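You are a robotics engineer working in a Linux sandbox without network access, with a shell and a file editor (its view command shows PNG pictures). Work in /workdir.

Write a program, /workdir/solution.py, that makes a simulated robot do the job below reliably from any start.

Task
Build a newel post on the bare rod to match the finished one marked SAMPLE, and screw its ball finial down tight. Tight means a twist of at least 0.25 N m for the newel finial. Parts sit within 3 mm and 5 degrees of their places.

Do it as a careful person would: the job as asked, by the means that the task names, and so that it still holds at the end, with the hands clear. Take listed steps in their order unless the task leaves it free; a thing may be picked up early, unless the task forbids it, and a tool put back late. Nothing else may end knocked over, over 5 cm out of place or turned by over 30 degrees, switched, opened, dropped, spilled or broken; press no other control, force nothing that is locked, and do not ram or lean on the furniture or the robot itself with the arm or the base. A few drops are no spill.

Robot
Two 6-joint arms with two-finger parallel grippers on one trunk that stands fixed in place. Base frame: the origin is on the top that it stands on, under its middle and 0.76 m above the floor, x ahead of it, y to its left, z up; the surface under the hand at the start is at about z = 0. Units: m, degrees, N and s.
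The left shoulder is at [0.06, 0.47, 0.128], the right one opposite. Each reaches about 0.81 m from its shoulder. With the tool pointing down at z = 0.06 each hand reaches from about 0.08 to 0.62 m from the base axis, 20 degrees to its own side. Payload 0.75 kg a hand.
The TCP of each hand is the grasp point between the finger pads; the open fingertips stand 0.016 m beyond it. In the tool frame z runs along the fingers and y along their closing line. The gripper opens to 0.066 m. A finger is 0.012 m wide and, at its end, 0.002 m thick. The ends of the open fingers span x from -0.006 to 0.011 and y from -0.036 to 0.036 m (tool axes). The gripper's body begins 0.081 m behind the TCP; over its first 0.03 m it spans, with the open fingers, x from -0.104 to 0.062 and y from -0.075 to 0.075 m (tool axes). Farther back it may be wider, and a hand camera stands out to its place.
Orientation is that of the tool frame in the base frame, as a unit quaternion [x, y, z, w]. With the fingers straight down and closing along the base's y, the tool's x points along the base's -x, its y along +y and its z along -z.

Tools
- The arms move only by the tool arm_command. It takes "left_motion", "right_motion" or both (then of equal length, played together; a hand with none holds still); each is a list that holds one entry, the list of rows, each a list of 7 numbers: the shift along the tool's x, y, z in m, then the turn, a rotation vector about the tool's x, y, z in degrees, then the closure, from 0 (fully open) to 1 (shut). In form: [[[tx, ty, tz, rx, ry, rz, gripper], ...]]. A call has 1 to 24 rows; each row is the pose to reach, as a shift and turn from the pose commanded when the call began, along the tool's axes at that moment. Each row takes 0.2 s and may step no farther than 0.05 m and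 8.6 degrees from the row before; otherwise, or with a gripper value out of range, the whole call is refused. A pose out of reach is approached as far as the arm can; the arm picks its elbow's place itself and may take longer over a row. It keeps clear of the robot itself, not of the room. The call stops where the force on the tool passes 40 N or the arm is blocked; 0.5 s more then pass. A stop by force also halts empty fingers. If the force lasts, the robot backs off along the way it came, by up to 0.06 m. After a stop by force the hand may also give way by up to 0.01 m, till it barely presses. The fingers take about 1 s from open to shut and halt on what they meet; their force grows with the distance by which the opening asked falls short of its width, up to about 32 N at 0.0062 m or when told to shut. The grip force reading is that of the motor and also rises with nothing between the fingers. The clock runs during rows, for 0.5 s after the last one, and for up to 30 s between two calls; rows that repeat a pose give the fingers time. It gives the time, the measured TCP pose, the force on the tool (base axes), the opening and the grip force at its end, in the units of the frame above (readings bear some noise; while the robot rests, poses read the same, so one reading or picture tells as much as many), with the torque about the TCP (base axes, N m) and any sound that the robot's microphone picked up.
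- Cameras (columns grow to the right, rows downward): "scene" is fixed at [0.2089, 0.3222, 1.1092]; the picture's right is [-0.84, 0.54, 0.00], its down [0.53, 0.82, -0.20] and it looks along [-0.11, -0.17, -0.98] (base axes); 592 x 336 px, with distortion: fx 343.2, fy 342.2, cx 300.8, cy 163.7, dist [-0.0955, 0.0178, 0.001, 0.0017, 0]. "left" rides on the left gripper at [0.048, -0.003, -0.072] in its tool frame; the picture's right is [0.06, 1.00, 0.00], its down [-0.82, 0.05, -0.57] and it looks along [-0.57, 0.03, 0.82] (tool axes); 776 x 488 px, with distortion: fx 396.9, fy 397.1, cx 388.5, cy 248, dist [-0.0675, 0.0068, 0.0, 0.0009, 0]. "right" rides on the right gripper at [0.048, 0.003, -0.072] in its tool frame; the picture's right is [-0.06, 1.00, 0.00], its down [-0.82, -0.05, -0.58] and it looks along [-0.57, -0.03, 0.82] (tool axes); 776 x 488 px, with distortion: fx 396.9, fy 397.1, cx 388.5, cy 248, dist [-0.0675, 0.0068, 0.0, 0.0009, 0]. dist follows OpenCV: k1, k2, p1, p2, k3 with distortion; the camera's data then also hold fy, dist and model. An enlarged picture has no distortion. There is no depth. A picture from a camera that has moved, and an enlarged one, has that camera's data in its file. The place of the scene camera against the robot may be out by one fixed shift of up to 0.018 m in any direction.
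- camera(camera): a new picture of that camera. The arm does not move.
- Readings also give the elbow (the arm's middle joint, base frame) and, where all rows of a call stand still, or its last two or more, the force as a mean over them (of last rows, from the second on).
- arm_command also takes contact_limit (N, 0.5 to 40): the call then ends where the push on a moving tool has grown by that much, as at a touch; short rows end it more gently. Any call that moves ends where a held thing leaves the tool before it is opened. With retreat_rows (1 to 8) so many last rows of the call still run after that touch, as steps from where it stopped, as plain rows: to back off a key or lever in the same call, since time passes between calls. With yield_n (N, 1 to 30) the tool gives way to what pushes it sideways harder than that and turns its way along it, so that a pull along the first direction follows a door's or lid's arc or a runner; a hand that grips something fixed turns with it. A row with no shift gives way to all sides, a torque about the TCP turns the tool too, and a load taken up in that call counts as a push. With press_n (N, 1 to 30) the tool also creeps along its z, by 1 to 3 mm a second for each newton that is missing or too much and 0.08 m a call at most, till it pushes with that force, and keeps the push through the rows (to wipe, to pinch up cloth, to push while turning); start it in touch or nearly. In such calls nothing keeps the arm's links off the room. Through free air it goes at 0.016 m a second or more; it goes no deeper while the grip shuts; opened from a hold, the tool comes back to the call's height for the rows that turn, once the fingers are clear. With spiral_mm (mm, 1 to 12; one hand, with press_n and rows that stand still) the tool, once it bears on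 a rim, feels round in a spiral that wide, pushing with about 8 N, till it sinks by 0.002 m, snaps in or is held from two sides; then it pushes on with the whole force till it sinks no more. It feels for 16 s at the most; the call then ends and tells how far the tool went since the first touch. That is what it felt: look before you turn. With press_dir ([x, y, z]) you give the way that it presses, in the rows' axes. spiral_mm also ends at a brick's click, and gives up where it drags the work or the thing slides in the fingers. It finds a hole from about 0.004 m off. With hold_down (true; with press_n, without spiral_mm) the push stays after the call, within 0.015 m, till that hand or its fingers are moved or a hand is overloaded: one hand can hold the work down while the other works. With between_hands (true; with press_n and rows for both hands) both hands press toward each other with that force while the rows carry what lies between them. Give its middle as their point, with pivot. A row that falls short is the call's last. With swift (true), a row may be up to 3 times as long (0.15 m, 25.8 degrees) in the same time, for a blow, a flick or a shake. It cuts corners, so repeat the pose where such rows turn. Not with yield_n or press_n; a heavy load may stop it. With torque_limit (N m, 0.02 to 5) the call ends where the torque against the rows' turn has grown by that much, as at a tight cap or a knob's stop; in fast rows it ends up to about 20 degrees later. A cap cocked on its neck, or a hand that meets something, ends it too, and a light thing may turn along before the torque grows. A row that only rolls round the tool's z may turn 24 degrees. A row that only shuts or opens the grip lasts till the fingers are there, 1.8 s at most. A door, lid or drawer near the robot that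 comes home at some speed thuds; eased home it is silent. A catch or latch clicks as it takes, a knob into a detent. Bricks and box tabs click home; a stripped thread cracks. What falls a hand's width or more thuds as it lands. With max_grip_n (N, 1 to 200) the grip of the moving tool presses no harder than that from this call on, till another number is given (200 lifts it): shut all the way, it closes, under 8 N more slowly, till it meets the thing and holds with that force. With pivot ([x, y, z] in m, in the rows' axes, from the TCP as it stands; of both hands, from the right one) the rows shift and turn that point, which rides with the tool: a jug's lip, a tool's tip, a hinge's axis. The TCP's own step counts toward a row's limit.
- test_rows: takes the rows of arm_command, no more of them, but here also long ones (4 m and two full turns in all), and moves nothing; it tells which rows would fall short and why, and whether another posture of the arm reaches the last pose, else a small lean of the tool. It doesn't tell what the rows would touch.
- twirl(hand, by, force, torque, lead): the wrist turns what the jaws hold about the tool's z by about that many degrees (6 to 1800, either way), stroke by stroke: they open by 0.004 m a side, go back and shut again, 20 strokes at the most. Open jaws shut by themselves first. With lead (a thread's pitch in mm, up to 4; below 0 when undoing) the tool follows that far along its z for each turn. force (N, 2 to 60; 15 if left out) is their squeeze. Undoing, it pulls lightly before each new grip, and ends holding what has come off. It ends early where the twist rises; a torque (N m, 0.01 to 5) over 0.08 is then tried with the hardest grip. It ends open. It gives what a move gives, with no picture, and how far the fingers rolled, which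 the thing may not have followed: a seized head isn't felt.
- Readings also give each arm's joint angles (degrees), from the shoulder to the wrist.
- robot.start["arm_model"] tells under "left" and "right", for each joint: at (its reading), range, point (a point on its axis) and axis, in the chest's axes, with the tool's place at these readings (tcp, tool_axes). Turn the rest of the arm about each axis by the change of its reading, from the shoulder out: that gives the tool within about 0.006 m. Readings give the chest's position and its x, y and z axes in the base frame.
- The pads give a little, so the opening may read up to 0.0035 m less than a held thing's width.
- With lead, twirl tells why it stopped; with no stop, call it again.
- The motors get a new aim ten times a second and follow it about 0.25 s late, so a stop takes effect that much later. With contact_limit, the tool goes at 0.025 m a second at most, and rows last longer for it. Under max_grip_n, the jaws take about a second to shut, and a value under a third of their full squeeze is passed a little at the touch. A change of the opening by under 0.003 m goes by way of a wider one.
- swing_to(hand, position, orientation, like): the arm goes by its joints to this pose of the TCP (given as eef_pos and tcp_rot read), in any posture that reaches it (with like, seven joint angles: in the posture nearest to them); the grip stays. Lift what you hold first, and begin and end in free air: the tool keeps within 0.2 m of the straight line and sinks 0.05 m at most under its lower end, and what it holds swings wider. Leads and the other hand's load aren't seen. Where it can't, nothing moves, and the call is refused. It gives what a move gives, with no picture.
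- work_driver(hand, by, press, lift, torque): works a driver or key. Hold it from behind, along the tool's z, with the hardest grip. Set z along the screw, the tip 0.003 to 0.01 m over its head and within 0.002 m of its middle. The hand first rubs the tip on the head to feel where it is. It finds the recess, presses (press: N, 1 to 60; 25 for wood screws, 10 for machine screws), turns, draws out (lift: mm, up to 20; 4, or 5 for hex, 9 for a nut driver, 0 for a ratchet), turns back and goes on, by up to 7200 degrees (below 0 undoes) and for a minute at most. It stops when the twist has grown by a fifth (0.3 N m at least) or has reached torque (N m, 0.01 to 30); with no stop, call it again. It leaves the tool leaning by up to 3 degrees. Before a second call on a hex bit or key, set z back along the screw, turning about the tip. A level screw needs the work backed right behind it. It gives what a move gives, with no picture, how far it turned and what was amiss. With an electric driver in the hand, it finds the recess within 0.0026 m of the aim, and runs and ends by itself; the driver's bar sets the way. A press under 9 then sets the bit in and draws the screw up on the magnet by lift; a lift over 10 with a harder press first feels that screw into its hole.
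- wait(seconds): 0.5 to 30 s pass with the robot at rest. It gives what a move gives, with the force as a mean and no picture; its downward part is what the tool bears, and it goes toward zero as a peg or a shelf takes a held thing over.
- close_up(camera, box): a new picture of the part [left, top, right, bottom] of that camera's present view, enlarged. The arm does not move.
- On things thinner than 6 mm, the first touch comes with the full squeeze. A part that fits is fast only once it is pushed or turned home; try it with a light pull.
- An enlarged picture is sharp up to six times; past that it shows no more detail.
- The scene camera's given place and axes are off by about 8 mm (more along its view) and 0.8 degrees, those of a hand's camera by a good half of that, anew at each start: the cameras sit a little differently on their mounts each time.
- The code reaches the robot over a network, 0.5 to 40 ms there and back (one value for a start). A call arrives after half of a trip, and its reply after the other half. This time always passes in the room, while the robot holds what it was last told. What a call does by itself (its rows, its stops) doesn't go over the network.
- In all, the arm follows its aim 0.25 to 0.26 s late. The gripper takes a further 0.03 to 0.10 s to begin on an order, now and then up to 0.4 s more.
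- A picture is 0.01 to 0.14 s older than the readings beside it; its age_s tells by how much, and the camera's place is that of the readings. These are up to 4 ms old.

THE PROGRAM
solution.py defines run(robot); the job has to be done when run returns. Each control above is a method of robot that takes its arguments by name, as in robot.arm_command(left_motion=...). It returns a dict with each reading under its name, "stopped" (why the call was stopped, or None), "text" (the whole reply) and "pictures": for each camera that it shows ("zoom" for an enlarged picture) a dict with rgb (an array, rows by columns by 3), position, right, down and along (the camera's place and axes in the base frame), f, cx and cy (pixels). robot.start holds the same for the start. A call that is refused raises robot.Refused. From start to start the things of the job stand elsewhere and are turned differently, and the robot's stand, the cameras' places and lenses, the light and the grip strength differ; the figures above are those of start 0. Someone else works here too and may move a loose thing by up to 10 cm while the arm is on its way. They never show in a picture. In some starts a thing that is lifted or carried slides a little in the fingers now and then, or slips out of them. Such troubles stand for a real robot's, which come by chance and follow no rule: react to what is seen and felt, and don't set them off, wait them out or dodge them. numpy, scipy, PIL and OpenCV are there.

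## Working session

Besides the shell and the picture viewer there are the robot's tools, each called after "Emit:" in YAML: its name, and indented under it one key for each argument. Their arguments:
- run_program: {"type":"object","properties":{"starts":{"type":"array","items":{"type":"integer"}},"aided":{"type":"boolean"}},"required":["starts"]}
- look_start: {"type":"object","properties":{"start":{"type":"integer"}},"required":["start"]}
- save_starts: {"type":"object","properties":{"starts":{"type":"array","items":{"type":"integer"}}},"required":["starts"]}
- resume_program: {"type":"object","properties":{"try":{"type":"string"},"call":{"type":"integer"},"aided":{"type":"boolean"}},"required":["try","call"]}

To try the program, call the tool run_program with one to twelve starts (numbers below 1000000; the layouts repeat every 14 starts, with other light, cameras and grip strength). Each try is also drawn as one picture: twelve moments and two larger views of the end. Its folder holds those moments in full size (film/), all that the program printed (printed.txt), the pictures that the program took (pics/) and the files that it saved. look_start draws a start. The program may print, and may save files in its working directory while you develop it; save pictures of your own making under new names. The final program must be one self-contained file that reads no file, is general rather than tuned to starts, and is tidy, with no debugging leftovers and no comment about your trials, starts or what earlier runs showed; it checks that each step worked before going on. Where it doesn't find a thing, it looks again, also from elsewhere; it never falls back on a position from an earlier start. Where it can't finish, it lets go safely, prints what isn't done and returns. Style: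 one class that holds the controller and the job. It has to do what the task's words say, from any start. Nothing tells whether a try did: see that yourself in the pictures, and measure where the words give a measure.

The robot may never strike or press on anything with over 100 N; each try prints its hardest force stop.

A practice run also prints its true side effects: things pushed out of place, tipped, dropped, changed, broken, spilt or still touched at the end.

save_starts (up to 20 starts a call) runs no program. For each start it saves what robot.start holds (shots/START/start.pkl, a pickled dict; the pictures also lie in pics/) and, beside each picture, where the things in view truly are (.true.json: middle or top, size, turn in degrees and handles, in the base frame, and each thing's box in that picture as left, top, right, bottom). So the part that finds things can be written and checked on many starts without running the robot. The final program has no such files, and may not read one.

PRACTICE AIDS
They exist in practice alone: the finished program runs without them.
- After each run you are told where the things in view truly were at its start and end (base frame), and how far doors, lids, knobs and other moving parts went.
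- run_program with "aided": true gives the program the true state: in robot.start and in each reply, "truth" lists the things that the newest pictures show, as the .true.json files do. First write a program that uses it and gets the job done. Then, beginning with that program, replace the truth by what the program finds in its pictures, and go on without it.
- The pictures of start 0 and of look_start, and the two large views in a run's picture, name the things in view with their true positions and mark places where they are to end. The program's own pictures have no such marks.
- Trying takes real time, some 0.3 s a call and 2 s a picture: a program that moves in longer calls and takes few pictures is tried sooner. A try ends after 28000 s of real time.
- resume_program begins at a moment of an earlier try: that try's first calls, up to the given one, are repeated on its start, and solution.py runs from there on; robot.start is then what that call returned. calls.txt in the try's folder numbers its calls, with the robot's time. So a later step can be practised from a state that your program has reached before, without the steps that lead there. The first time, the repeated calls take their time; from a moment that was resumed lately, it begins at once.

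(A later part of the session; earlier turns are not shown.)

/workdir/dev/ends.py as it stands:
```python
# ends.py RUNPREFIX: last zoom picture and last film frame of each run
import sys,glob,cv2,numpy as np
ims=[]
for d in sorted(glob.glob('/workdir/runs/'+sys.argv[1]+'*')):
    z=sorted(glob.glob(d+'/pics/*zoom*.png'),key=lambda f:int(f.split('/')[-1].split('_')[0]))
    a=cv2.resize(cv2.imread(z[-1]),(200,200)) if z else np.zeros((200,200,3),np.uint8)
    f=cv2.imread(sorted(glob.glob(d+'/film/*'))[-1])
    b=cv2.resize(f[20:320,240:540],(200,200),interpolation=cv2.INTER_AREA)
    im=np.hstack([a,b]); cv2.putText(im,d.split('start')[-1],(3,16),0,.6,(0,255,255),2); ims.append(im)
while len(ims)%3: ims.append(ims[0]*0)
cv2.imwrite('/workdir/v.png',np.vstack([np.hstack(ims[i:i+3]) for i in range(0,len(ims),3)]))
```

View /workdir/v.png

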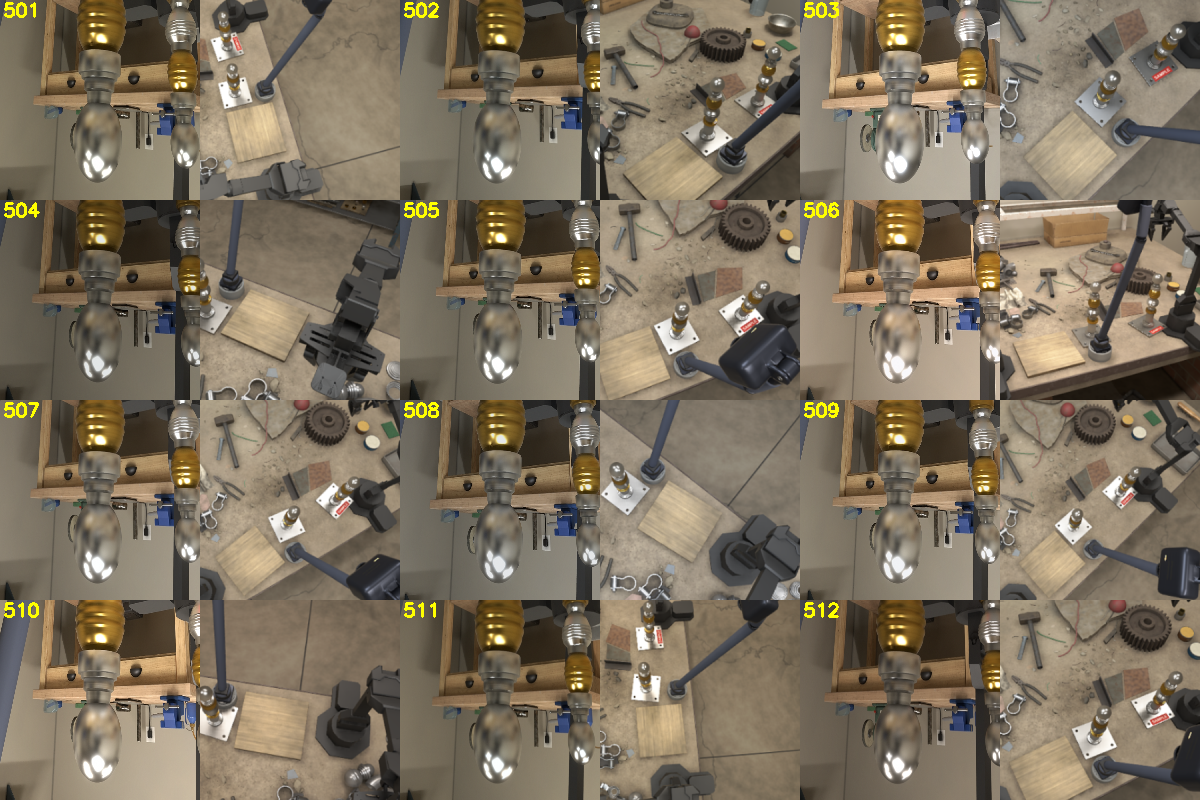

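View /workdir/runs/054_start512/film.png

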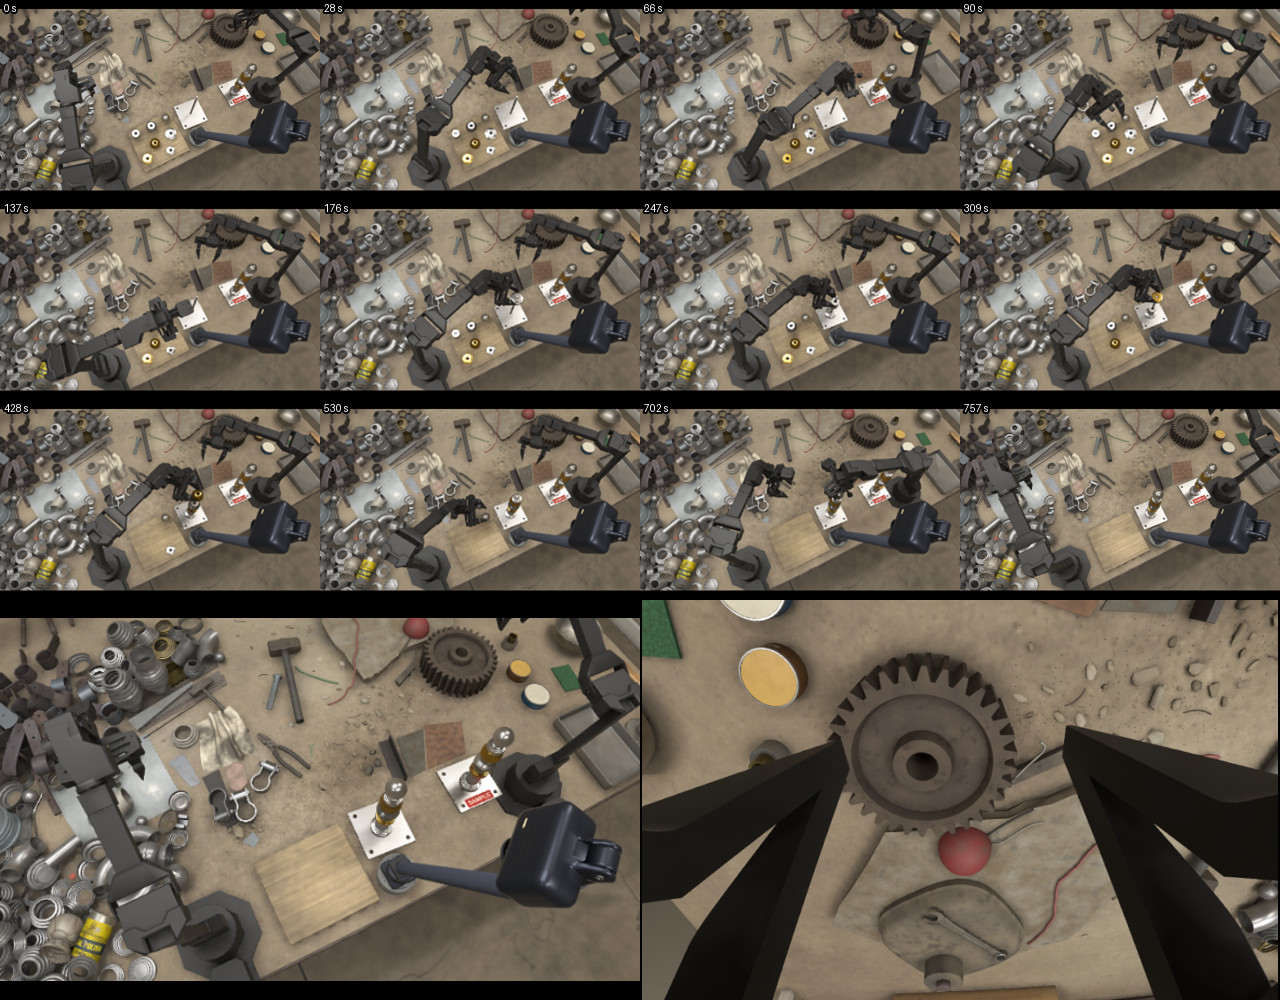

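View /workdir/runs/054_start510/film.png

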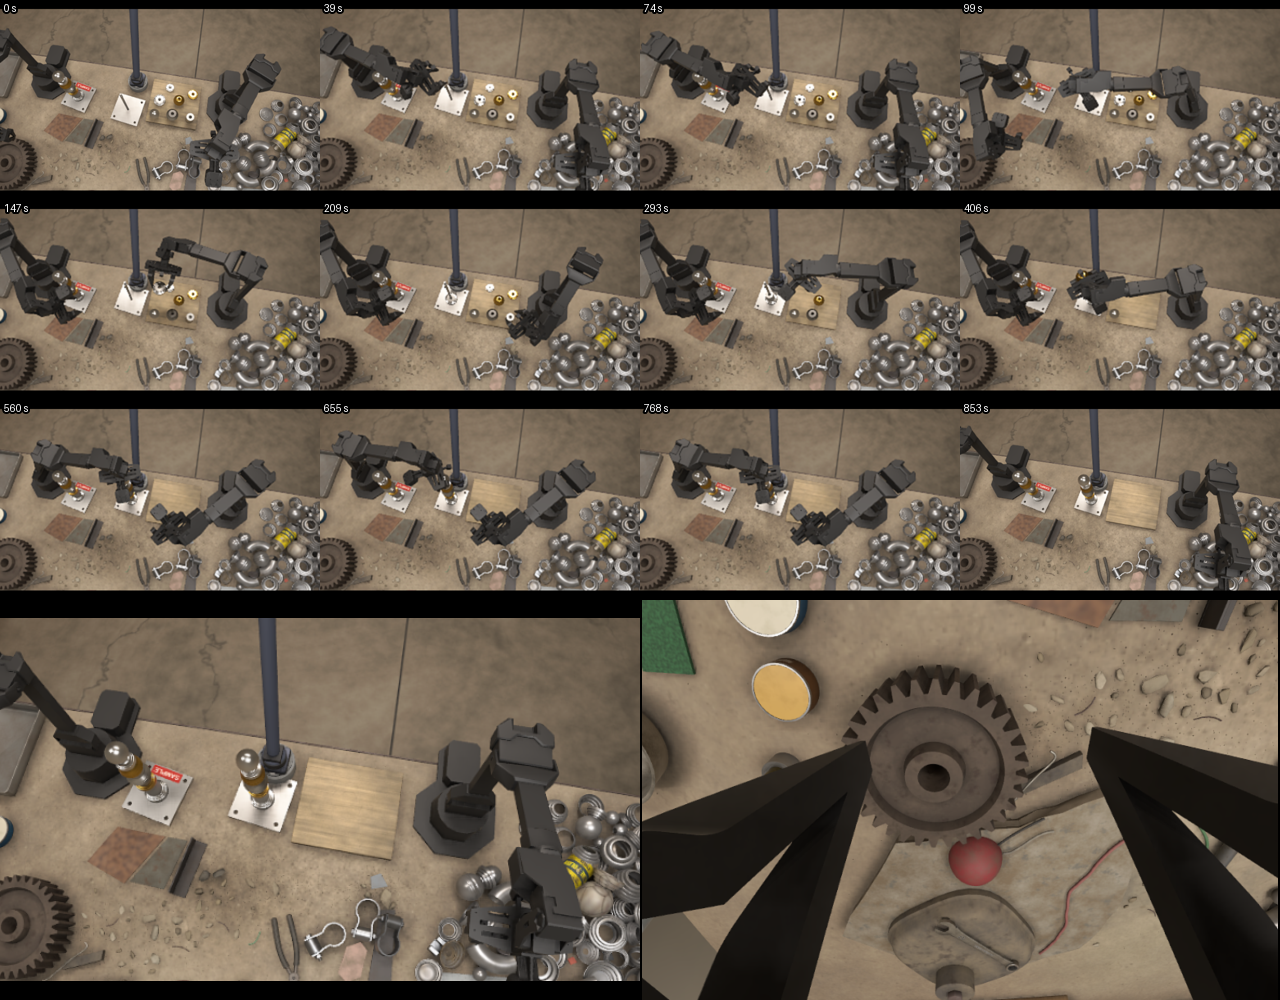

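```bash
cd /workdir && for s in 509 510; do echo == $s; grep -c torque_limit runs/054_start$s/calls.txt; tail -3 runs/054_start$s/calls.txt | cut -c1-200; grep -n torque_limit runs/054_start$s/calls.txt | cut -c1-60 | sed -n '1p;$p'; done; sed -n 330,640p src/b_vision.py
```

```text
== 509
0
468 686.6 s close_up
469 691.8 s arm_command
470 693.1 s arm_command
== 510
0
603 846.5 s close_up
604 851.7 s arm_command
605 852.8 s arm_command
    def refined(foot, axes):
        fit = fit_pose(view, lambda camera: part_edges(ribbed, camera, 0.002), foot, axes, (0.003, 0.003, 0.002),
                       (2, 2, 5), (4, 3, 2), part.grip * UP)
        at_foot = fit.edges[:, 2] < 0.014
        fit.support = np.mean([fit.confirmed[end].sum() / max(fit.visible[end].sum(), 0.6 * end.sum(), 1)
                               for end in (at_foot, ~at_foot)])
        fit.position = fit.position - resting_foot(part, np.zeros(3), fit.axes)
        return fit

    def fit_on(floor):
        guesses = sorted((guess(floor, lying_axes(part, azimuth)) for azimuth in azimuths), key=lambda g: -g[0])
        return best_fit(refined(foot, axes) for _, foot, axes in guesses[:3])

    return board_or_bench(fit_on)


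def neck_glint(view, fit):
    """How strongly light and dark alternate where the polished neck of a finial that is fitted as lying would be."""
    neck = box_points((0.012, 0.012), (-0.008, 0.008), (0.003, 0.011), (1, 9, 5))
    pixels = project(view, neck @ fit.axes.T + resting_foot(PARTS[FINIAL], fit.position, fit.axes))
    return np.ptp(sample(view.rgb, pixels).mean(1)) / BRIGHTNESS * is_visible(view, pixels).all()


def fit_crown(view, part, crown):
    """Fit the top face of a part, or its ball, to a view from above, however the rest of it is tilted."""
    if part.circles:
        radius = part.outline[-1, 0]
        part = turned_part([(radius, part.height - 0.0001), (radius, part.height)], part.circles, part.height)
    fit = fit_part(view, part, crown - part.crown * UP, 0.001, 0.001)
    if fit.support < 0.7:
        fit = best_fit([fit, fit_part(view, part, crown - part.crown * UP, 0.012, 0.008)])
    fit.position = fit.position + part.crown * fit.axes[:, 2]
    return fit


def rod_lean(view, plate, stack, half):
    """The small rotation of a fitted plate that puts its rod, which ends at its tip, on the picture's."""
    edges, weights = rod_edges((view.position - plate.position) @ plate.axes, top_of(stack))
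    flanks = edges[edges[:, 2] < ROD_TOP - 1e-6, :2][[0, -1]]
    beyond = [line_edges([*flank, ROD_TOP + 0.005], [*flank, ROD_TOP + 0.02], 5) for flank in flanks]
    edges, weights = np.vstack([edges, *beyond]), np.r_[weights, np.full(10, -0.04)]
    shifts = level_grid([0, 0], half, 0.0005, 0).reshape(-1, 3)
    standing = placed(edges, plate.position, plate.axes)
    points = standing[:, :3] + shifts[:, None] * edges[:, 2:3] / ROD_TOP
    shift = shifts[(edge_agreement(view, standing, points) @ weights).argmax()]
    return from_rotvec(np.degrees(np.cross(UP, shift) / ROD_TOP))


def fit_post(view, position, axes, stack, doubt):
    """Fit the plate and its rod to a view, tilting them by about `doubt` degrees at the most.

    The result's `tip` is the top of the rod, and it has a support for the plate and for the rod.
    """
    def plate_model(camera):
        return unhidden(plate_edges(), stacked(stack), camera)

    edges = placed(plate_model((view.position - position) @ axes), position, axes)
    shift, _ = best_shift(view, edges, level_grid([0, 0], 0.02, 0.001, 0).reshape(-1, 3))
    plate = best_fit(fit_pose(view, plate_model, start, axes, (0.03, 0.03, 0.007 * doubt), (doubt, doubt, 4),
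                              (8, 6, 4, 3)) for start in (position, position + shift))
    axes = rod_lean(view, plate, stack, min(0.008 * doubt, 0.016)) @ plate.axes
    rod, weights = rod_edges((view.position - plate.position) @ axes, top_of(stack))
    fit = fit_pose(view, lambda camera: np.vstack([plate_model(camera), rod]), plate.position, axes,
                   (0.01, 0.01, 0.007 * doubt), (doubt / 2, doubt / 2, 2), (4, 3, 2, 2))
    fit.rod_support = np.average(fit.confirmed[-len(rod):], weights=weights)
    fit.plate_support, fit.tip = plate.support, fit.position + ROD_TOP * fit.axes[:, 2]
    return fit


def peaks(scores, count, spacing):
    """The indices of the highest places of a map, at least `spacing` cells apart."""
    tops = scores >= cv2.dilate(scores, np.ones((2 * spacing + 1,) * 2))
    return sorted(zip(*np.nonzero(tops & (scores > 0))), key=lambda cell: -scores[cell])[:count]


def search_plates(view, centre, half):
    """The two most plate-like places within `half` of the centre, as (position, yaw)."""
    step, size = 0.002, 56
    grid = level_grid(centre, half + size * step, step, PLATE_TOP)
    pixels = project(view, grid)
    seen = cv2.erode(is_visible(view, pixels).astype(np.uint8), np.ones((5, 5)))
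    field = edge_field(sample(view.rgb, pixels), 1.2) * seen[..., None]
    poses, maps = list(itertools.product(range(0, 90, 3), (0.96, 1.0, 1.04))), []
    for yaw, scale in poses:
        edges = placed(plate_edges(), np.zeros(3), turn("z", yaw))
        cells = np.round(edges[:, :2] * scale / step).astype(int) + size
        wanted = -(edges[:, 3] + 1j * edges[:, 4]) ** 2
        template = np.zeros((2 * size + 1, 2 * size + 1, 2), np.float32)
        np.add.at(template, (cells[:, 1], cells[:, 0]), np.stack([wanted.real, wanted.imag], 1))
        maps.append(cv2.matchTemplate(field, template, cv2.TM_CCORR))
    best = np.argmax(maps, axis=0)
    return [(grid[row + size, column + size] * [1, 1, 0], poses[best[row, column]][0])
            for row, column in peaks(np.max(maps, axis=0), 2, 30)]


def is_post(fit):
    return fit.support > 0.6 and fit.rod_support > 0.55


def is_plate(fit):
    return fit.plate_support > 0.6


def find_post(view, centre, half, stack, doubt, proof=is_post):
    """The fit of the plate whose rod carries this stack, or None if the view doesn't show it."""
    fits = (fit_post(view, position, turn("z", yaw), stack, doubt)
            for position, yaw in search_plates(view, centre, half))
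    return next(filter(proof, fits), None)


def find_plates(view, centre, half):
    """The fits of the plates near the centre, whatever stands on them."""
    fits = [fit_pose(view, lambda camera: plate_edges(), position, turn("z", yaw), 0.02, 1, (8, 6, 4, 3))
            for position, yaw in search_plates(view, centre, half)]
    return [fit for fit in fits if fit.support > 0.6]


def find_label(view, centre, half):
    """The middle of the sample's red label, if it lies within `half` of the centre."""
    step = 0.002
    grid = level_grid(centre, half, step, PLATE_TOP)
    red, green, blue = np.moveaxis(sample(view.colours, project(view, grid)), -1, 0)
    mask = ((red > 2.2 * np.maximum(green, blue)) & (red > 70)).astype(np.uint8)
    count, labels = cv2.connectedComponents(cv2.morphologyEx(mask, cv2.MORPH_CLOSE, np.ones((7, 7))))
    blobs = [grid[labels == label] for label in range(1, count)]
    blobs = [blob for blob in blobs if 0.0004 < len(blob) * step**2 < 0.0025]
    return max(blobs, key=len).mean(0) * [1, 1, 0] if blobs else None


def warmth(view):
    """How much redder than the bench each pixel is: below -0.1 for steel that mirrors the ceiling."""
    if "warmth" not in view.fields:
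        smooth = cv2.GaussianBlur(view.colours, (0, 0), 1.5) + 8
        ratio = np.log(smooth[..., 0] / smooth[..., 2])
        view.fields["warmth"] = ratio - np.median(ratio[(view.blind == 0) & (smooth.mean(2) > 70)])
    return view.fields["warmth"]


def steel_share(view, part, position):
    """The share of a standing part's top that has the colour of steel, seen from above."""
    top = sample(warmth(view), project(view, circle_edges(position + part.height * UP, 0.0105, 24)[:, :3]))
    return np.mean(top < -0.04)


def evidence_for(view, part, position):
    """The length of the part's edges that a view from above bears out, less what it belies.

    The finial's outline is too faint for that, so its glint stands in for it.
    """
    if not part.circles:
        return 0.1 * min(glint(view, part, level_grid(position, 0.006, 0.002, position[2])).max(), 1)
    spacing = 0.002
    edges = placed(part_edges(part, view.position - position, spacing), position, np.eye(3))
    edges = edges[is_visible(view, project(view, edges[:, :3]))]
    length = spacing * (edge_agreement(view, edges, edges[:, :3], 1.0) - 0.2).sum()
    if not part.brass:
        length *= np.clip((steel_share(view, part, position) - 0.4) / 0.3, 0, 1)
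    return length * colour_match(view, part, position, (0.6, 0.75, 0.9, 1.0, 1.1))


def glint(view, part, positions):
    """About 1 at those positions where a polished ball mirrors the lamps amid an even, dull ring of steel."""
    def rings(image, *shares):
        offsets = np.vstack([circle_edges(np.zeros(3), share * part.radius, 16)[:, :3] for share in shares])
        return sample(image, project(view, mirrors[..., None, :] + offsets))

    middles = positions + part.grip * UP
    mirrors = middles + part.radius * unit(unit(view.position - middles) + UP)
    light = cv2.GaussianBlur(view.rgb.mean(2), (0, 0), 1.2) * (view.blind == 0)
    core, rim = rings(light, 0.1, 0.22).mean(-1), rings(light, 0.6, 0.75)
    steel = np.clip(-rings(warmth(view), 0.4).mean(-1) / 0.09, 0, 1)
    dull = np.exp(-((rim.mean(-1) - 0.72 * BRIGHTNESS) / (0.32 * BRIGHTNESS)) ** 2)
    return (core - rim.max(-1)) / (np.ptp(rim, axis=-1) + 20) * steel * dull


def colour_match(view, part, position, radii=(0.6, 0.75, 0.9)):
    """From 1 where the part's body shows the colour of its metal to 0 where it shows the other's."""
    sight = unit(view.position - position)
    across = unit(np.cross(sight, heading(30)))
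    ring = circle_edges(np.zeros(3), part.radius, 40)[:, :2] @ [across, np.cross(sight, across)]
    points = position + part.grip * UP + np.multiply.outer(radii, ring)
    brass = brassiness(sample(view.colours, project(view, points))).mean(1).max()
    return np.clip(brass / 0.4 if part.brass else (0.6 - brass) / 0.3, 0, 1)


def find_parts(view, centres, reach, taken):
    """The evidence for each named part within reach of its centre, and its place. Some places are taken."""
    spots, claims, names = list(taken), {}, list(centres)
    for name, centre in centres.items():
        part, grid = PARTS[name], level_grid(centre, reach, 0.002, BOARD_TOP)
        if part.circles:
            rings = np.vstack([circle_edges(height * UP, radius, 20)
                               for radius, height in part.circles[:2] + [(part.radius, part.grip)]])
            scores = edge_agreement(view, placed(rings, centre, np.eye(3)), grid[:, :, None] + rings[:, :3]).mean(2)
        else:
            scores = glint(view, part, grid)
        scores *= np.linalg.norm((grid - centre)[..., :2], axis=2) < reach
        for cell in peaks(scores.astype(np.float32), 12, 12):
            claim = locate_part(view, part, grid[cell])
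            spot = next((i for i, place in enumerate(spots) if level_distance(place, claim[1]) < 0.03), len(spots))
            if spot == len(spots):
                spots.append(claim[1])
            if claim[0] > claims.get((name, spot), [0])[0]:
                claims[name, spot] = claim
    free = range(len(taken), len(spots))
    table = np.array([[claims.get((name, spot), [0])[0] for spot in free] for name in names], ndmin=2)
    return {names[row]: claims[names[row], free[column]]
            for row, column in zip(*linear_sum_assignment(table, maximize=True)) if table[row, column] > FAINT}


def find_gleams(view, part, centre, reach):
    """The places round the centre where a patch of the part's metal gleams, the nearest first."""
    grid = level_grid(centre, reach, 0.002, BOARD_TOP)
    pixels = project(view, grid + part.radius * UP)
    metal = brassiness(sample(view.colours, pixels)) if part.brass else -sample(warmth(view), pixels) / 0.09
    light = sample(view.rgb.mean(2), pixels) * is_visible(view, pixels)
    patches = cv2.GaussianBlur(np.float32(np.clip(metal, 0, 1) * (light > 0.25 * BRIGHTNESS)), (0, 0), 5)
    patches *= cv2.dilate(light, np.ones((11, 11))) > 0.7 * view.rgb.max()
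    places = [grid[cell] for cell in peaks(patches, 20, 12) if patches[cell] > 0.4]
    return sorted(places, key=lambda place: level_distance(place, centre))


def locate_part(view, part, guess):
    """The evidence for a part near the guess, on the board or on the bench, and its place on the board."""
    def matched(place):
        edges = placed(part_edges(part, view.position - place), place, np.eye(3))
        return place + best_shift(view, edges, level_grid([0, 0], 0.004, 0.0005, 0).reshape(-1, 3), 1.0)[0]

    places = [matched(on_floor(view, part, guess, floor)) for floor in (BOARD_TOP, 0)]
    return max(evidence_for(view, part, place) for place in places), places[0]


def read_order(view, foot, axes):
    """The order of the parts on a finished post, by the outline and the colour at every height."""
    names = [name for name in PARTS if name != FINIAL]
    camera = (view.position - foot) @ axes

    @functools.cache
    def merit(name, below):
        part, height = PARTS[name], top_of(below) * UP
        edges = part_edges(turned_part(part.outline, [], 0.0), camera - height, 0.001)
        across = np.abs(edges[:, :3] @ unit(np.cross(UP, camera))) > 0.9 * np.hypot(*edges[:, :2].T)
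        flanks = placed(edges[across], foot + axes @ height, axes)
        agreement = edge_agreement(view, flanks, flanks[:, :3]).mean()
        front = box_points((0, 0), (-0.008, 0.008), (0.003, part.height - 0.003), (1, 5, 9)) + height
        front = (front + [0.8 * part.radius, 0, 0]) @ (axes @ turn("z", bearing(camera))).T + foot
        brass = brassiness(sample(view.colours, project(view, front))).mean()
        return part.height * (agreement + 0.5 * (brass if part.brass else -brass))

    best = max(itertools.permutations(names),
               key=lambda order: sum(merit(name, frozenset(order[:i])) for i, name in enumerate(order)))
    return [*best, FINIAL]


def fit_sample(view, plate):
    """The order of the parts on a finished post, and the share of its outline that then fits."""
    ball, top = PARTS[FINIAL], top_of(PARTS) - PARTS[FINIAL].height
    seat = plate.position + top * plate.axes[:, 2]
    edges = placed(part_edges(ball, view.position - seat), seat, np.eye(3))
    shift, _ = best_shift(view, edges, np.outer(np.linspace(-0.012, 0.012, 49), view.axes[:, 0]))
    axes = from_rotvec(np.degrees(np.cross(UP, shift)) / top) @ plate.axes
    order = read_order(view, plate.position, axes)
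    fit = fit_pose(view, lambda camera: np.vstack([plate_edges(), part_edges(stacked(order), camera)]),
                   plate.position, axes, 0.005, 1, (4, 3, 2))
    return order, fit.confirmed[len(plate_edges()):].mean()


def side_axes(view, point):
    """Level toward the camera, level across its sight, and up, as the rows of a matrix."""
    toward = unit((view.position - point) * [1, 1, 0])
    return np.stack([toward, np.cross(UP, toward), UP])


def side_shifts(view, point, half, step):
    """Shifts across the sight of a camera that looks from the side."""
    count = 2 * int(half / step) + 1
    return box_points((0, 0), (-half, half), (-half, half), (1, count, count)) @ side_axes(view, point)


def fit_tip(view, tip, stack, search):
    """Fit the top of the post to an enlarged view from the side. Its `position` is the tip's."""
    shoulder = max(THREAD_START, top_of(stack))
    thread = [(0.0045, shoulder + 0.0001), (0.0045, ROD_TOP - 0.002), (ROD_TIP_RADIUS, ROD_TOP - 0.0018),
              (ROD_TIP_RADIUS, ROD_TOP)]
    post = turned_part(np.vstack([stacked(stack).outline[:-1], [(ROD_RADIUS, shoulder)], thread]),
                       [(ROD_RADIUS, THREAD_START), (ROD_TIP_RADIUS, ROD_TOP)], 0.0)

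    def top(camera):
        edges = part_edges(post, camera + ROD_TOP * UP, 0.001)
        return placed(edges[edges[:, 2] > ROD_TOP - 0.042], -ROD_TOP * UP, np.eye(3))

    edges = placed(top(view.position - tip), tip, np.eye(3))
    shifts = [best_shift(view, edges, side_shifts(view, tip, half, 0.0003))[0] for half in {0.003, search}]
    return best_fit(fit_pose(view, top, tip + shift, np.eye(3), 0.0005, 0.2, (4, 3)) for shift in shifts)


def fit_from_side(view, part, position, axes, slide, tilt):
    """Fit a part to an enlarged view from the side, if it may have slid and tilted this far."""
    middle, toward = part.crown * UP, side_axes(view, position)[0]
    shifts, guesses = side_shifts(view, position, slide, 0.0005), []
    for angle in np.arange(-tilt, tilt + 0.1, 2):
        tilted = from_rotvec(angle * toward) @ axes
        start = position + (axes - tilted) @ middle
        edges = placed(part_edges(part, (view.position - start) @ tilted, 0.002), start, tilted)
        shift, score = best_shift(view, edges, shifts, 2.0)
        guesses.append((score - 0.002 * abs(angle) - 3 * np.linalg.norm(shift), start + shift, tilted))
    _, start, tilted = max(guesses, key=lambda guess: guess[0])
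    return fit_pose(view, lambda camera: part_edges(part, camera, 0.0015), start, tilted,
                    0.001, 0.7, (5, 4, 3), middle)
```

Emit:
run_program:
  starts: [513,514,515,516,517,518,519,520,521,522,523,524]

```text
start 513: the program ran to its end; ended at 690 s after 465 calls; force stops 0; side effects: none; picture: runs/055_start513/film.png
truly, at the start (base frame, m): 
truly, at the end (base frame, m): 
truly, parts that move: pliers handle turns from 0 (shut) to 32 (open) degrees: 0 at the start, 0 to 0 on the way, 0 at the end
The post is built, and its finial is screwed down with 0.43 N m.

start 514: the program ran to its end; ended at 935 s after 659 calls; force stops 0; side effects: none; picture: runs/055_start514/film.png
truly, at the start (base frame, m): 
truly, at the end (base frame, m): 
Setback: the foot cover slipped out of the fingers.
The post is built, and its finial is screwed down with 0.45 N m.

start 515: the program ran to its end; ended at 681 s after 468 calls; force stops 0; side effects: none; picture: runs/055_start515/film.png
truly, at the start (base frame, m): newel foot plate middle [0.143, -0.031, 0.118], turned -89.0 degrees; newel foot cover middle [0.094, 0.112, 0.026], turned -90.0 degrees; newel tube middle [0.165, 0.271, 0.043], turned -90.0 degrees; newel collar middle [0.035, 0.272, 0.023], turned -90.0 degrees; newel urn middle [0.165, 0.186, 0.045], turned -90.0 degrees; newel bead middle [0.083, 0.207, 0.038], turned -90.0 degrees; newel neck ring middle [0.019, 0.152, 0.023], turned -90.0 degrees; newel finial middle [0.174, 0.101, 0.045], turned -90.0 degrees; gear wheel middle [0.512, -0.521, 0.04], turned -90.0 degrees; cement flake middle [0.394, -0.38, 0.002], turned 29.0 degrees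; cement flake middle [0.458, -0.39, 0.002], turned 71.0 degrees; cement flake middle [0.448, -0.354, 0.002], turned 48.0 degrees; cement flake middle [0.482, -0.376, 0.002], turned -57.0 degrees; cement flake middle [0.487, -0.335, 0.002], turned 35.0 degrees; wire end middle [0.461, -0.314, 0.001], turned -47.0 degrees; cement flake middle [0.426, -0.3, 0.002], turned 13.0 degrees
truly, at the end (base frame, m): newel foot plate middle [0.143, -0.031, 0.118], turned -89.0 degrees; newel foot cover middle [0.143, -0.031, 0.021], turned 150.0 degrees; newel tube middle [0.143, -0.031, 0.059], turned -105.0 degrees; newel collar middle [0.142, -0.031, 0.095], turned 110.0 degrees; newel urn middle [0.143, -0.031, 0.133], turned -125.0 degrees; newel bead middle [0.143, -0.032, 0.186], turned -95.0 degrees; newel neck ring middle [0.142, -0.031, 0.217], turned -96.0 degrees; newel finial middle [0.143, -0.031, 0.255], turned -156.0 degrees; ball finial middle [0.229, 0.521, 0.031], turned 37.0 degrees; gate clamp middle [0.374, 0.335, 0.026], turned -6.0 degrees; gear wheel middle [0.512, -0.521, 0.04], turned -90.0 degrees; clamp nut middle [0.34, 0.317, 0.03], turned -6.0 degrees; cement flake middle [0.394, -0.38, 0.002], turned 29.0 degrees; cement flake middle [0.458, -0.39, 0.002], turned 71.0 degrees; stone chip middle [0.304, 0.342, 0.004], turned -27.0 degrees; clamp nut middle [0.383, 0.306, 0.016], turned 176.0 degrees
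The post is built, and its finial is screwed down with 0.44 N m.

start 516: the program ran to its end; ended at 703 s after 477 calls; force stops 0; side effects: none; picture: runs/055_start516/film.png
truly, at the start (base frame, m): newel foot plate middle [0.136, -0.019, 0.118], turned -93.0 degrees; newel foot cover middle [0.087, 0.124, 0.026], turned -88.0 degrees; newel tube middle [0.152, 0.286, 0.043], turned -88.0 degrees; newel collar middle [0.022, 0.282, 0.023], turned -88.0 degrees; newel urn middle [0.155, 0.201, 0.045], turned -88.0 degrees; newel bead middle [0.072, 0.219, 0.038], turned -88.0 degrees; newel neck ring middle [0.011, 0.162, 0.023], turned -88.0 degrees; newel finial middle [0.167, 0.116, 0.045], turned -88.0 degrees; gear wheel middle [0.512, -0.521, 0.04], turned -90.0 degrees; cement flake middle [0.394, -0.38, 0.002], turned 29.0 degrees; cement flake middle [0.458, -0.39, 0.002], turned 71.0 degrees; cement flake middle [0.448, -0.354, 0.002], turned 48.0 degrees; cement flake middle [0.482, -0.376, 0.002], turned -57.0 degrees; cement flake middle [0.487, -0.335, 0.002], turned 35.0 degrees; wire end middle [0.461, -0.314, 0.001], turned -47.0 degrees; cement flake middle [0.426, -0.3, 0.002], turned 13.0 degrees
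truly, at the end (base frame, m): 
Setback: the bead isn't where it was.
The post is built, and its finial is screwed down with 0.49 N m.

start 517: the program ran to its end; ended at 802 s after 529 calls; force stops 0; side effects: none; picture: runs/055_start517/film.png
truly, at the start (base frame, m): newel foot plate middle [0.147, -0.018, 0.118], turned -86.0 degrees; newel foot cover middle [0.078, 0.131, 0.026], turned -89.0 degrees; newel tube middle [0.145, 0.292, 0.043], turned -89.0 degrees; newel collar middle [0.015, 0.29, 0.023], turned -89.0 degrees; newel urn middle [0.147, 0.207, 0.045], turned -89.0 degrees; newel bead middle [0.065, 0.225, 0.038], turned -89.0 degrees; newel neck ring middle [0.003, 0.169, 0.023], turned -89.0 degrees; newel finial middle [0.159, 0.122, 0.045], turned -89.0 degrees; gear wheel middle [0.512, -0.521, 0.04], turned -90.0 degrees; cement flake middle [0.394, -0.38, 0.002], turned 29.0 degrees; cement flake middle [0.458, -0.39, 0.002], turned 71.0 degrees; clamp nut middle [0.34, 0.317, 0.03], turned -6.0 degrees; gate clamp middle [0.374, 0.335, 0.026], turned -6.0 degrees; cement flake middle [0.448, -0.354, 0.002], turned 48.0 degrees; cement flake middle [0.482, -0.376, 0.002], turned -57.0 degrees; stone chip middle [0.304, 0.342, 0.004], turned -27.0 degrees
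truly, at the end (base frame, m): 
Setback: the foot cover slipped out of the fingers.
Setback: the foot cover slipped out of the fingers.
The post is built, and its finial is screwed down with 0.45 N m.

start 518: the program ran to its end; ended at 736 s after 500 calls; force stops 0; side effects: none; picture: runs/055_start518/film.png
truly, at the start (base frame, m): newel foot plate middle [0.146, -0.022, 0.118], turned -89.0 degrees; newel foot cover middle [0.087, 0.12, 0.026], turned -90.0 degrees; newel tube middle [0.156, 0.28, 0.043], turned -90.0 degrees; newel collar middle [0.026, 0.279, 0.023], turned -90.0 degrees; newel urn middle [0.157, 0.195, 0.045], turned -90.0 degrees; newel bead middle [0.074, 0.214, 0.038], turned -90.0 degrees; newel neck ring middle [0.012, 0.159, 0.023], turned -90.0 degrees; newel finial middle [0.167, 0.11, 0.045], turned -90.0 degrees; gear wheel middle [0.512, -0.521, 0.04], turned -90.0 degrees; cement flake middle [0.394, -0.38, 0.002], turned 29.0 degrees; cement flake middle [0.458, -0.39, 0.002], turned 71.0 degrees; cement flake middle [0.448, -0.354, 0.002], turned 48.0 degrees; cement flake middle [0.482, -0.376, 0.002], turned -57.0 degrees; wire end middle [0.461, -0.314, 0.001], turned -47.0 degrees; cement flake middle [0.426, -0.3, 0.002], turned 13.0 degrees; rusty plate middle [0.296, -0.332, 0.002], turned -90.0 degrees
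truly, at the end (base frame, m): newel foot plate middle [0.147, -0.024, 0.118], turned -90.0 degrees; newel foot cover middle [0.148, -0.024, 0.021], turned 152.0 degrees; newel tube middle [0.147, -0.024, 0.059], turned -103.0 degrees; newel collar middle [0.147, -0.024, 0.095], turned 103.0 degrees; newel urn middle [0.147, -0.024, 0.133], turned -121.0 degrees; newel bead middle [0.147, -0.024, 0.186], turned -134.0 degrees; newel neck ring middle [0.147, -0.024, 0.217], turned -91.0 degrees; newel finial middle [0.147, -0.024, 0.255], turned -151.0 degrees; ball finial middle [0.317, 0.55, 0.034], turned 151.0 degrees; ball finial middle [0.229, 0.521, 0.031], turned 37.0 degrees; gear wheel middle [0.512, -0.521, 0.04], turned -90.0 degrees; gate clamp middle [0.374, 0.335, 0.026], turned -6.0 degrees; pipe elbow middle [0.391, 0.58, 0.022], turned -106.0 degrees; cement flake middle [0.394, -0.38, 0.002], turned 29.0 degrees; round blank middle [0.363, 0.614, 0.019], turned -92.0 degrees; ribbed ball middle [0.29, 0.641, 0.035], turned 110.0 degrees
truly, parts that move: pliers handle turns from 0 (shut) to 32 (open) degrees: 0 at the start, 0 to 0 on the way, 0 at the end
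Setback: the bead isn't where it was.
Setback: the finial slipped out of the fingers.
The post is built, and its finial is screwed down with 0.44 N m.

start 519: the program ran to its end; ended at 707 s after 487 calls; force stops 0; side effects: none; picture: runs/055_start519/film.png
truly, at the start (base frame, m): newel foot plate middle [0.139, -0.016, 0.118], turned -84.0 degrees; newel foot cover middle [0.09, 0.125, 0.026], turned -90.0 degrees; newel tube middle [0.16, 0.285, 0.043], turned -90.0 degrees; newel collar middle [0.03, 0.285, 0.023], turned -90.0 degrees; newel urn middle [0.16, 0.2, 0.045], turned -90.0 degrees; newel bead middle [0.078, 0.22, 0.038], turned -90.0 degrees; newel neck ring middle [0.015, 0.165, 0.023], turned -90.0 degrees; newel finial middle [0.17, 0.115, 0.045], turned -90.0 degrees; gear wheel middle [0.512, -0.521, 0.04], turned -90.0 degrees; cement flake middle [0.394, -0.38, 0.002], turned 29.0 degrees; cement flake middle [0.458, -0.39, 0.002], turned 71.0 degrees; cement flake middle [0.448, -0.354, 0.002], turned 48.0 degrees; cement flake middle [0.487, -0.335, 0.002], turned 35.0 degrees; wire end middle [0.461, -0.314, 0.001], turned -47.0 degrees; cement flake middle [0.426, -0.3, 0.002], turned 13.0 degrees; rusty plate middle [0.296, -0.332, 0.002], turned -90.0 degrees
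truly, at the end (base frame, m): 
Setback: the finial slipped out of the fingers.
The post is built, and its finial is screwed down with 0.44 N m.

start 520: the program ran to its end; ended at 696 s after 472 calls; force stops 0; side effects: none; picture: runs/055_start520/film.png
truly, at the start (base frame, m): newel foot plate middle [0.133, -0.022, 0.118], turned -90.0 degrees; newel foot cover middle [0.081, 0.135, 0.026], turned -88.0 degrees; newel tube middle [0.147, 0.296, 0.043], turned -88.0 degrees; newel collar middle [0.017, 0.293, 0.023], turned -88.0 degrees; newel urn middle [0.149, 0.211, 0.045], turned -88.0 degrees; newel bead middle [0.067, 0.229, 0.038], turned -88.0 degrees; newel neck ring middle [0.005, 0.173, 0.023], turned -88.0 degrees; newel finial middle [0.161, 0.127, 0.045], turned -88.0 degrees; gear wheel middle [0.512, -0.521, 0.04], turned -90.0 degrees; cement flake middle [0.394, -0.38, 0.002], turned 29.0 degrees; cement flake middle [0.458, -0.39, 0.002], turned 71.0 degrees; clamp nut middle [0.34, 0.317, 0.03], turned -6.0 degrees; cement flake middle [0.448, -0.354, 0.002], turned 48.0 degrees; cement flake middle [0.482, -0.376, 0.002], turned -57.0 degrees; gate clamp middle [0.374, 0.335, 0.026], turned -6.0 degrees; stone chip middle [0.304, 0.342, 0.004], turned -27.0 degrees
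truly, at the end (base frame, m): 
Setback: the tube isn't where it was.
The post is built, and its finial is screwed down with 0.47 N m.

start 521: the program ran to its end; ended at 806 s after 487 calls; force stops 0; side effects: newel finial is still touched; picture: runs/055_start521/film.png
truly, at the start (base frame, m): newel foot plate middle [0.139, -0.037, 0.118], turned -95.0 degrees; newel foot cover middle [0.09, 0.13, 0.026], turned -81.0 degrees; newel tube middle [0.133, 0.299, 0.043], turned -81.0 degrees; newel collar middle [0.005, 0.279, 0.023], turned -81.0 degrees; newel urn middle [0.147, 0.216, 0.045], turned -81.0 degrees; newel bead middle [0.063, 0.222, 0.038], turned -81.0 degrees; newel neck ring middle [0.01, 0.158, 0.023], turned -81.0 degrees; newel finial middle [0.171, 0.133, 0.045], turned -81.0 degrees; gear wheel middle [0.512, -0.521, 0.04], turned -90.0 degrees; cement flake middle [0.394, -0.38, 0.002], turned 29.0 degrees; cement flake middle [0.458, -0.39, 0.002], turned 71.0 degrees; cement flake middle [0.448, -0.354, 0.002], turned 48.0 degrees; cement flake middle [0.482, -0.376, 0.002], turned -57.0 degrees; wire end middle [0.461, -0.314, 0.001], turned -47.0 degrees; cement flake middle [0.426, -0.3, 0.002], turned 13.0 degrees; rusty plate middle [0.296, -0.332, 0.002], turned -90.0 degrees
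truly, at the end (base frame, m): 
Setback: the collar slipped out of the fingers.
Setback: the urn slipped out of the fingers.
Setback: the finial slipped out of the fingers.
Setback: the finial lies on its side.
Setback: the finial isn't where it was.
Setback: the finial lies on its side.
Setback: there is no room to take hold of the toppled finial.
Setback: the finial lies on its side.
Setback: there is no room to take hold of the toppled finial.
Setback: the finial lies on its side.
Giving up: the finial couldn't be put on the rod. Not done: finial.

start 522: the program ran to its end; ended at 703 s after 462 calls; force stops 0; side effects: none; picture: runs/055_start522/film.png
truly, at the start (base frame, m): newel foot plate middle [0.132, -0.032, 0.118], turned -88.0 degrees; newel foot cover middle [0.095, 0.136, 0.026], turned -83.0 degrees; newel tube middle [0.143, 0.303, 0.043], turned -83.0 degrees; newel collar middle [0.014, 0.286, 0.023], turned -83.0 degrees; newel urn middle [0.154, 0.219, 0.045], turned -83.0 degrees; newel bead middle [0.07, 0.228, 0.038], turned -83.0 degrees; newel neck ring middle [0.015, 0.166, 0.023], turned -83.0 degrees; newel finial middle [0.175, 0.136, 0.045], turned -83.0 degrees; gear wheel middle [0.512, -0.521, 0.04], turned -90.0 degrees; cement flake middle [0.394, -0.38, 0.002], turned 29.0 degrees; cement flake middle [0.458, -0.39, 0.002], turned 71.0 degrees; cement flake middle [0.448, -0.354, 0.002], turned 48.0 degrees; cement flake middle [0.482, -0.376, 0.002], turned -57.0 degrees; ball finial middle [0.317, 0.55, 0.034], turned 151.0 degrees; wire end middle [0.461, -0.314, 0.001], turned -47.0 degrees; cement flake middle [0.426, -0.3, 0.002], turned 13.0 degrees
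truly, at the end (base frame, m): 
The post is built, and its finial is screwed down with 0.40 N m.

start 523: the program ran to its end; ended at 681 s after 475 calls; force stops 0; side effects: none; picture: runs/055_start523/film.png
truly, at the start (base frame, m): 
truly, at the end (base frame, m): 
The post is built, and its finial is screwed down with 0.44 N m.

start 524: the program ran to its end; ended at 783 s after 523 calls; force stops 0; side effects: none; picture: runs/055_start524/film.png
truly, at the start (base frame, m): newel foot plate middle [0.148, -0.023, 0.118], turned -98.0 degrees; newel foot cover middle [0.079, 0.126, 0.026], turned -91.0 degrees; newel tube middle [0.151, 0.285, 0.043], turned -91.0 degrees; newel collar middle [0.021, 0.287, 0.023], turned -91.0 degrees; newel urn middle [0.15, 0.2, 0.045], turned -91.0 degrees; newel bead middle [0.069, 0.221, 0.038], turned -91.0 degrees; newel neck ring middle [0.005, 0.167, 0.023], turned -91.0 degrees; newel finial middle [0.159, 0.115, 0.045], turned -91.0 degrees; gear wheel middle [0.512, -0.521, 0.04], turned -90.0 degrees; cement flake middle [0.394, -0.38, 0.002], turned 29.0 degrees; cement flake middle [0.458, -0.39, 0.002], turned 71.0 degrees; cement flake middle [0.448, -0.354, 0.002], turned 48.0 degrees; cement flake middle [0.482, -0.376, 0.002], turned -57.0 degrees; stained base cover middle [0.394, 0.487, 0.014], turned -32.0 degrees; wire end middle [0.461, -0.314, 0.001], turned -47.0 degrees; glass clip middle [0.381, 0.454, 0.01], turned -35.0 degrees
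truly, at the end (base frame, m): 
truly, parts that move: pliers handle turns from 0 (shut) to 32 (open) degrees: 0 at the start, 0 to 0 on the way, 0 at the end
Setback: the foot cover slipped out of the fingers.
Setback: the foot cover isn't where it was.
Setback: the foot cover slipped out of the fingers.
The post is built, and its finial is screwed down with 0.60 N m.
```

View /workdir/runs/055_start521/film.png

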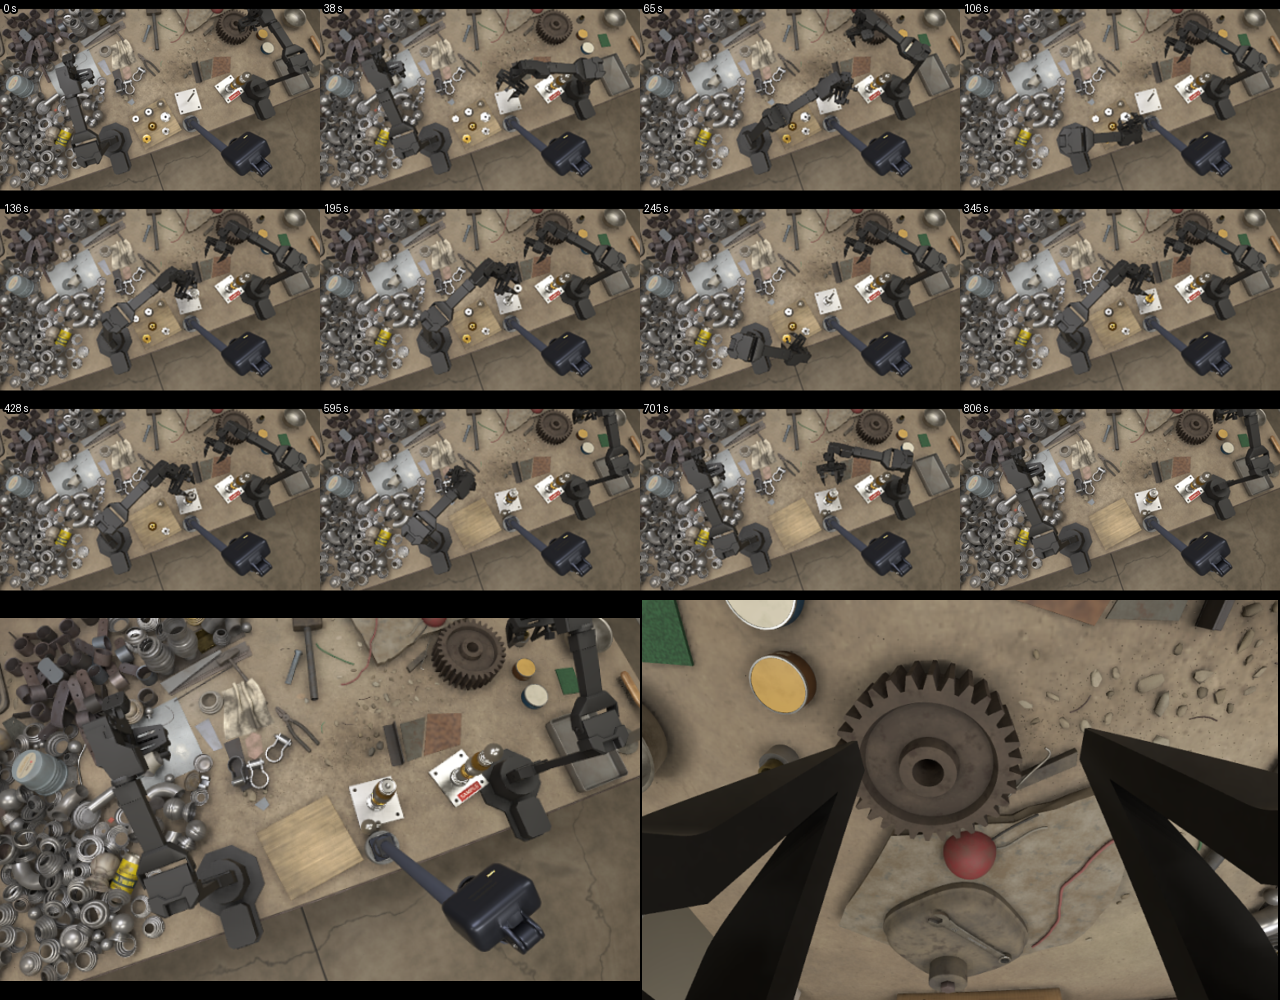

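```bash
cd /workdir; python3 dev/ends.py 055; tail -75 runs/055_start521/calls.txt | tr '\n' ';' ; ls runs/055_start521/pics | tail -40 | tr '\n' ' '
```

```text
413 637.1 s arm_command;414 639.6 s arm_command;415 639.6 s camera;416 643.2 s arm_command;417 643.2 s camera;418 648.4 s arm_command;419 648.4 s camera;420 653.4 s arm_command;421 658.8 s arm_command;422 658.8 s camera;423 659.1 s close_up;424 663.0 s arm_command;425 663.0 s camera;426 665.8 s arm_command;427 666.9 s arm_command;428 666.9 s camera;429 669.4 s arm_command;430 671.1 s arm_command;431 676.5 s arm_command;432 677.2 s arm_command;433 681.7 s arm_command;434 687.0 s arm_command;435 687.0 s camera;436 688.2 s arm_command;437 688.2 s camera;438 690.6 s arm_command;439 690.6 s camera;440 697.4 s arm_command;441 701.4 s arm_command;442 701.4 s camera;443 707.1 s arm_command;444 707.1 s camera;445 711.6 s arm_command;446 711.6 s camera;447 715.6 s arm_command;448 718.1 s arm_command;449 718.1 s camera;450 721.7 s arm_command;451 721.7 s camera;452 726.4 s arm_command;453 726.4 s camera;454 731.2 s arm_command;455 736.6 s arm_command;456 736.6 s camera;457 736.9 s close_up;458 740.9 s arm_command;459 740.9 s camera;460 744.0 s arm_command;461 745.1 s arm_command;462 745.1 s camera;463 747.8 s arm_command;464 749.5 s arm_command;465 754.9 s arm_command;466 756.0 s arm_command;467 760.6 s arm_command;468 766.0 s arm_command;469 766.0 s camera;470 767.4 s arm_command;471 767.4 s camera;472 769.8 s arm_command;473 769.8 s camera;474 776.1 s arm_command;475 780.2 s arm_command;476 780.2 s camera;477 786.1 s arm_command;478 786.1 s camera;479 790.4 s arm_command;480 790.4 s camera;481 794.4 s arm_command;482 797.0 s arm_command;483 797.0 s camera;484 800.6 s arm_command;485 800.6 s camera;486 805.1 s arm_command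;487 806.2 s arm_command;485_left.json 485_left.png 487_left.json 487_left.png 491_right.json 491_right.png 493_left.json 493_left.png 495_left.json 495_left.png 498_left.json 498_left.png 500_left.json 500_left.png 502_right.json 502_right.png 505_right.json 505_right.png 506_zoom.json 506_zoom.png 509_left.json 509_left.png 512_left.json 512_left.png 519_left.json 519_left.png 521_left.json 521_left.png 523_left.json 523_left.png 527_right.json 527_right.png 529_left.json 529_left.png 531_left.json 531_left.png 534_left.json 534_left.png 536_left.json 536_left.png 
```

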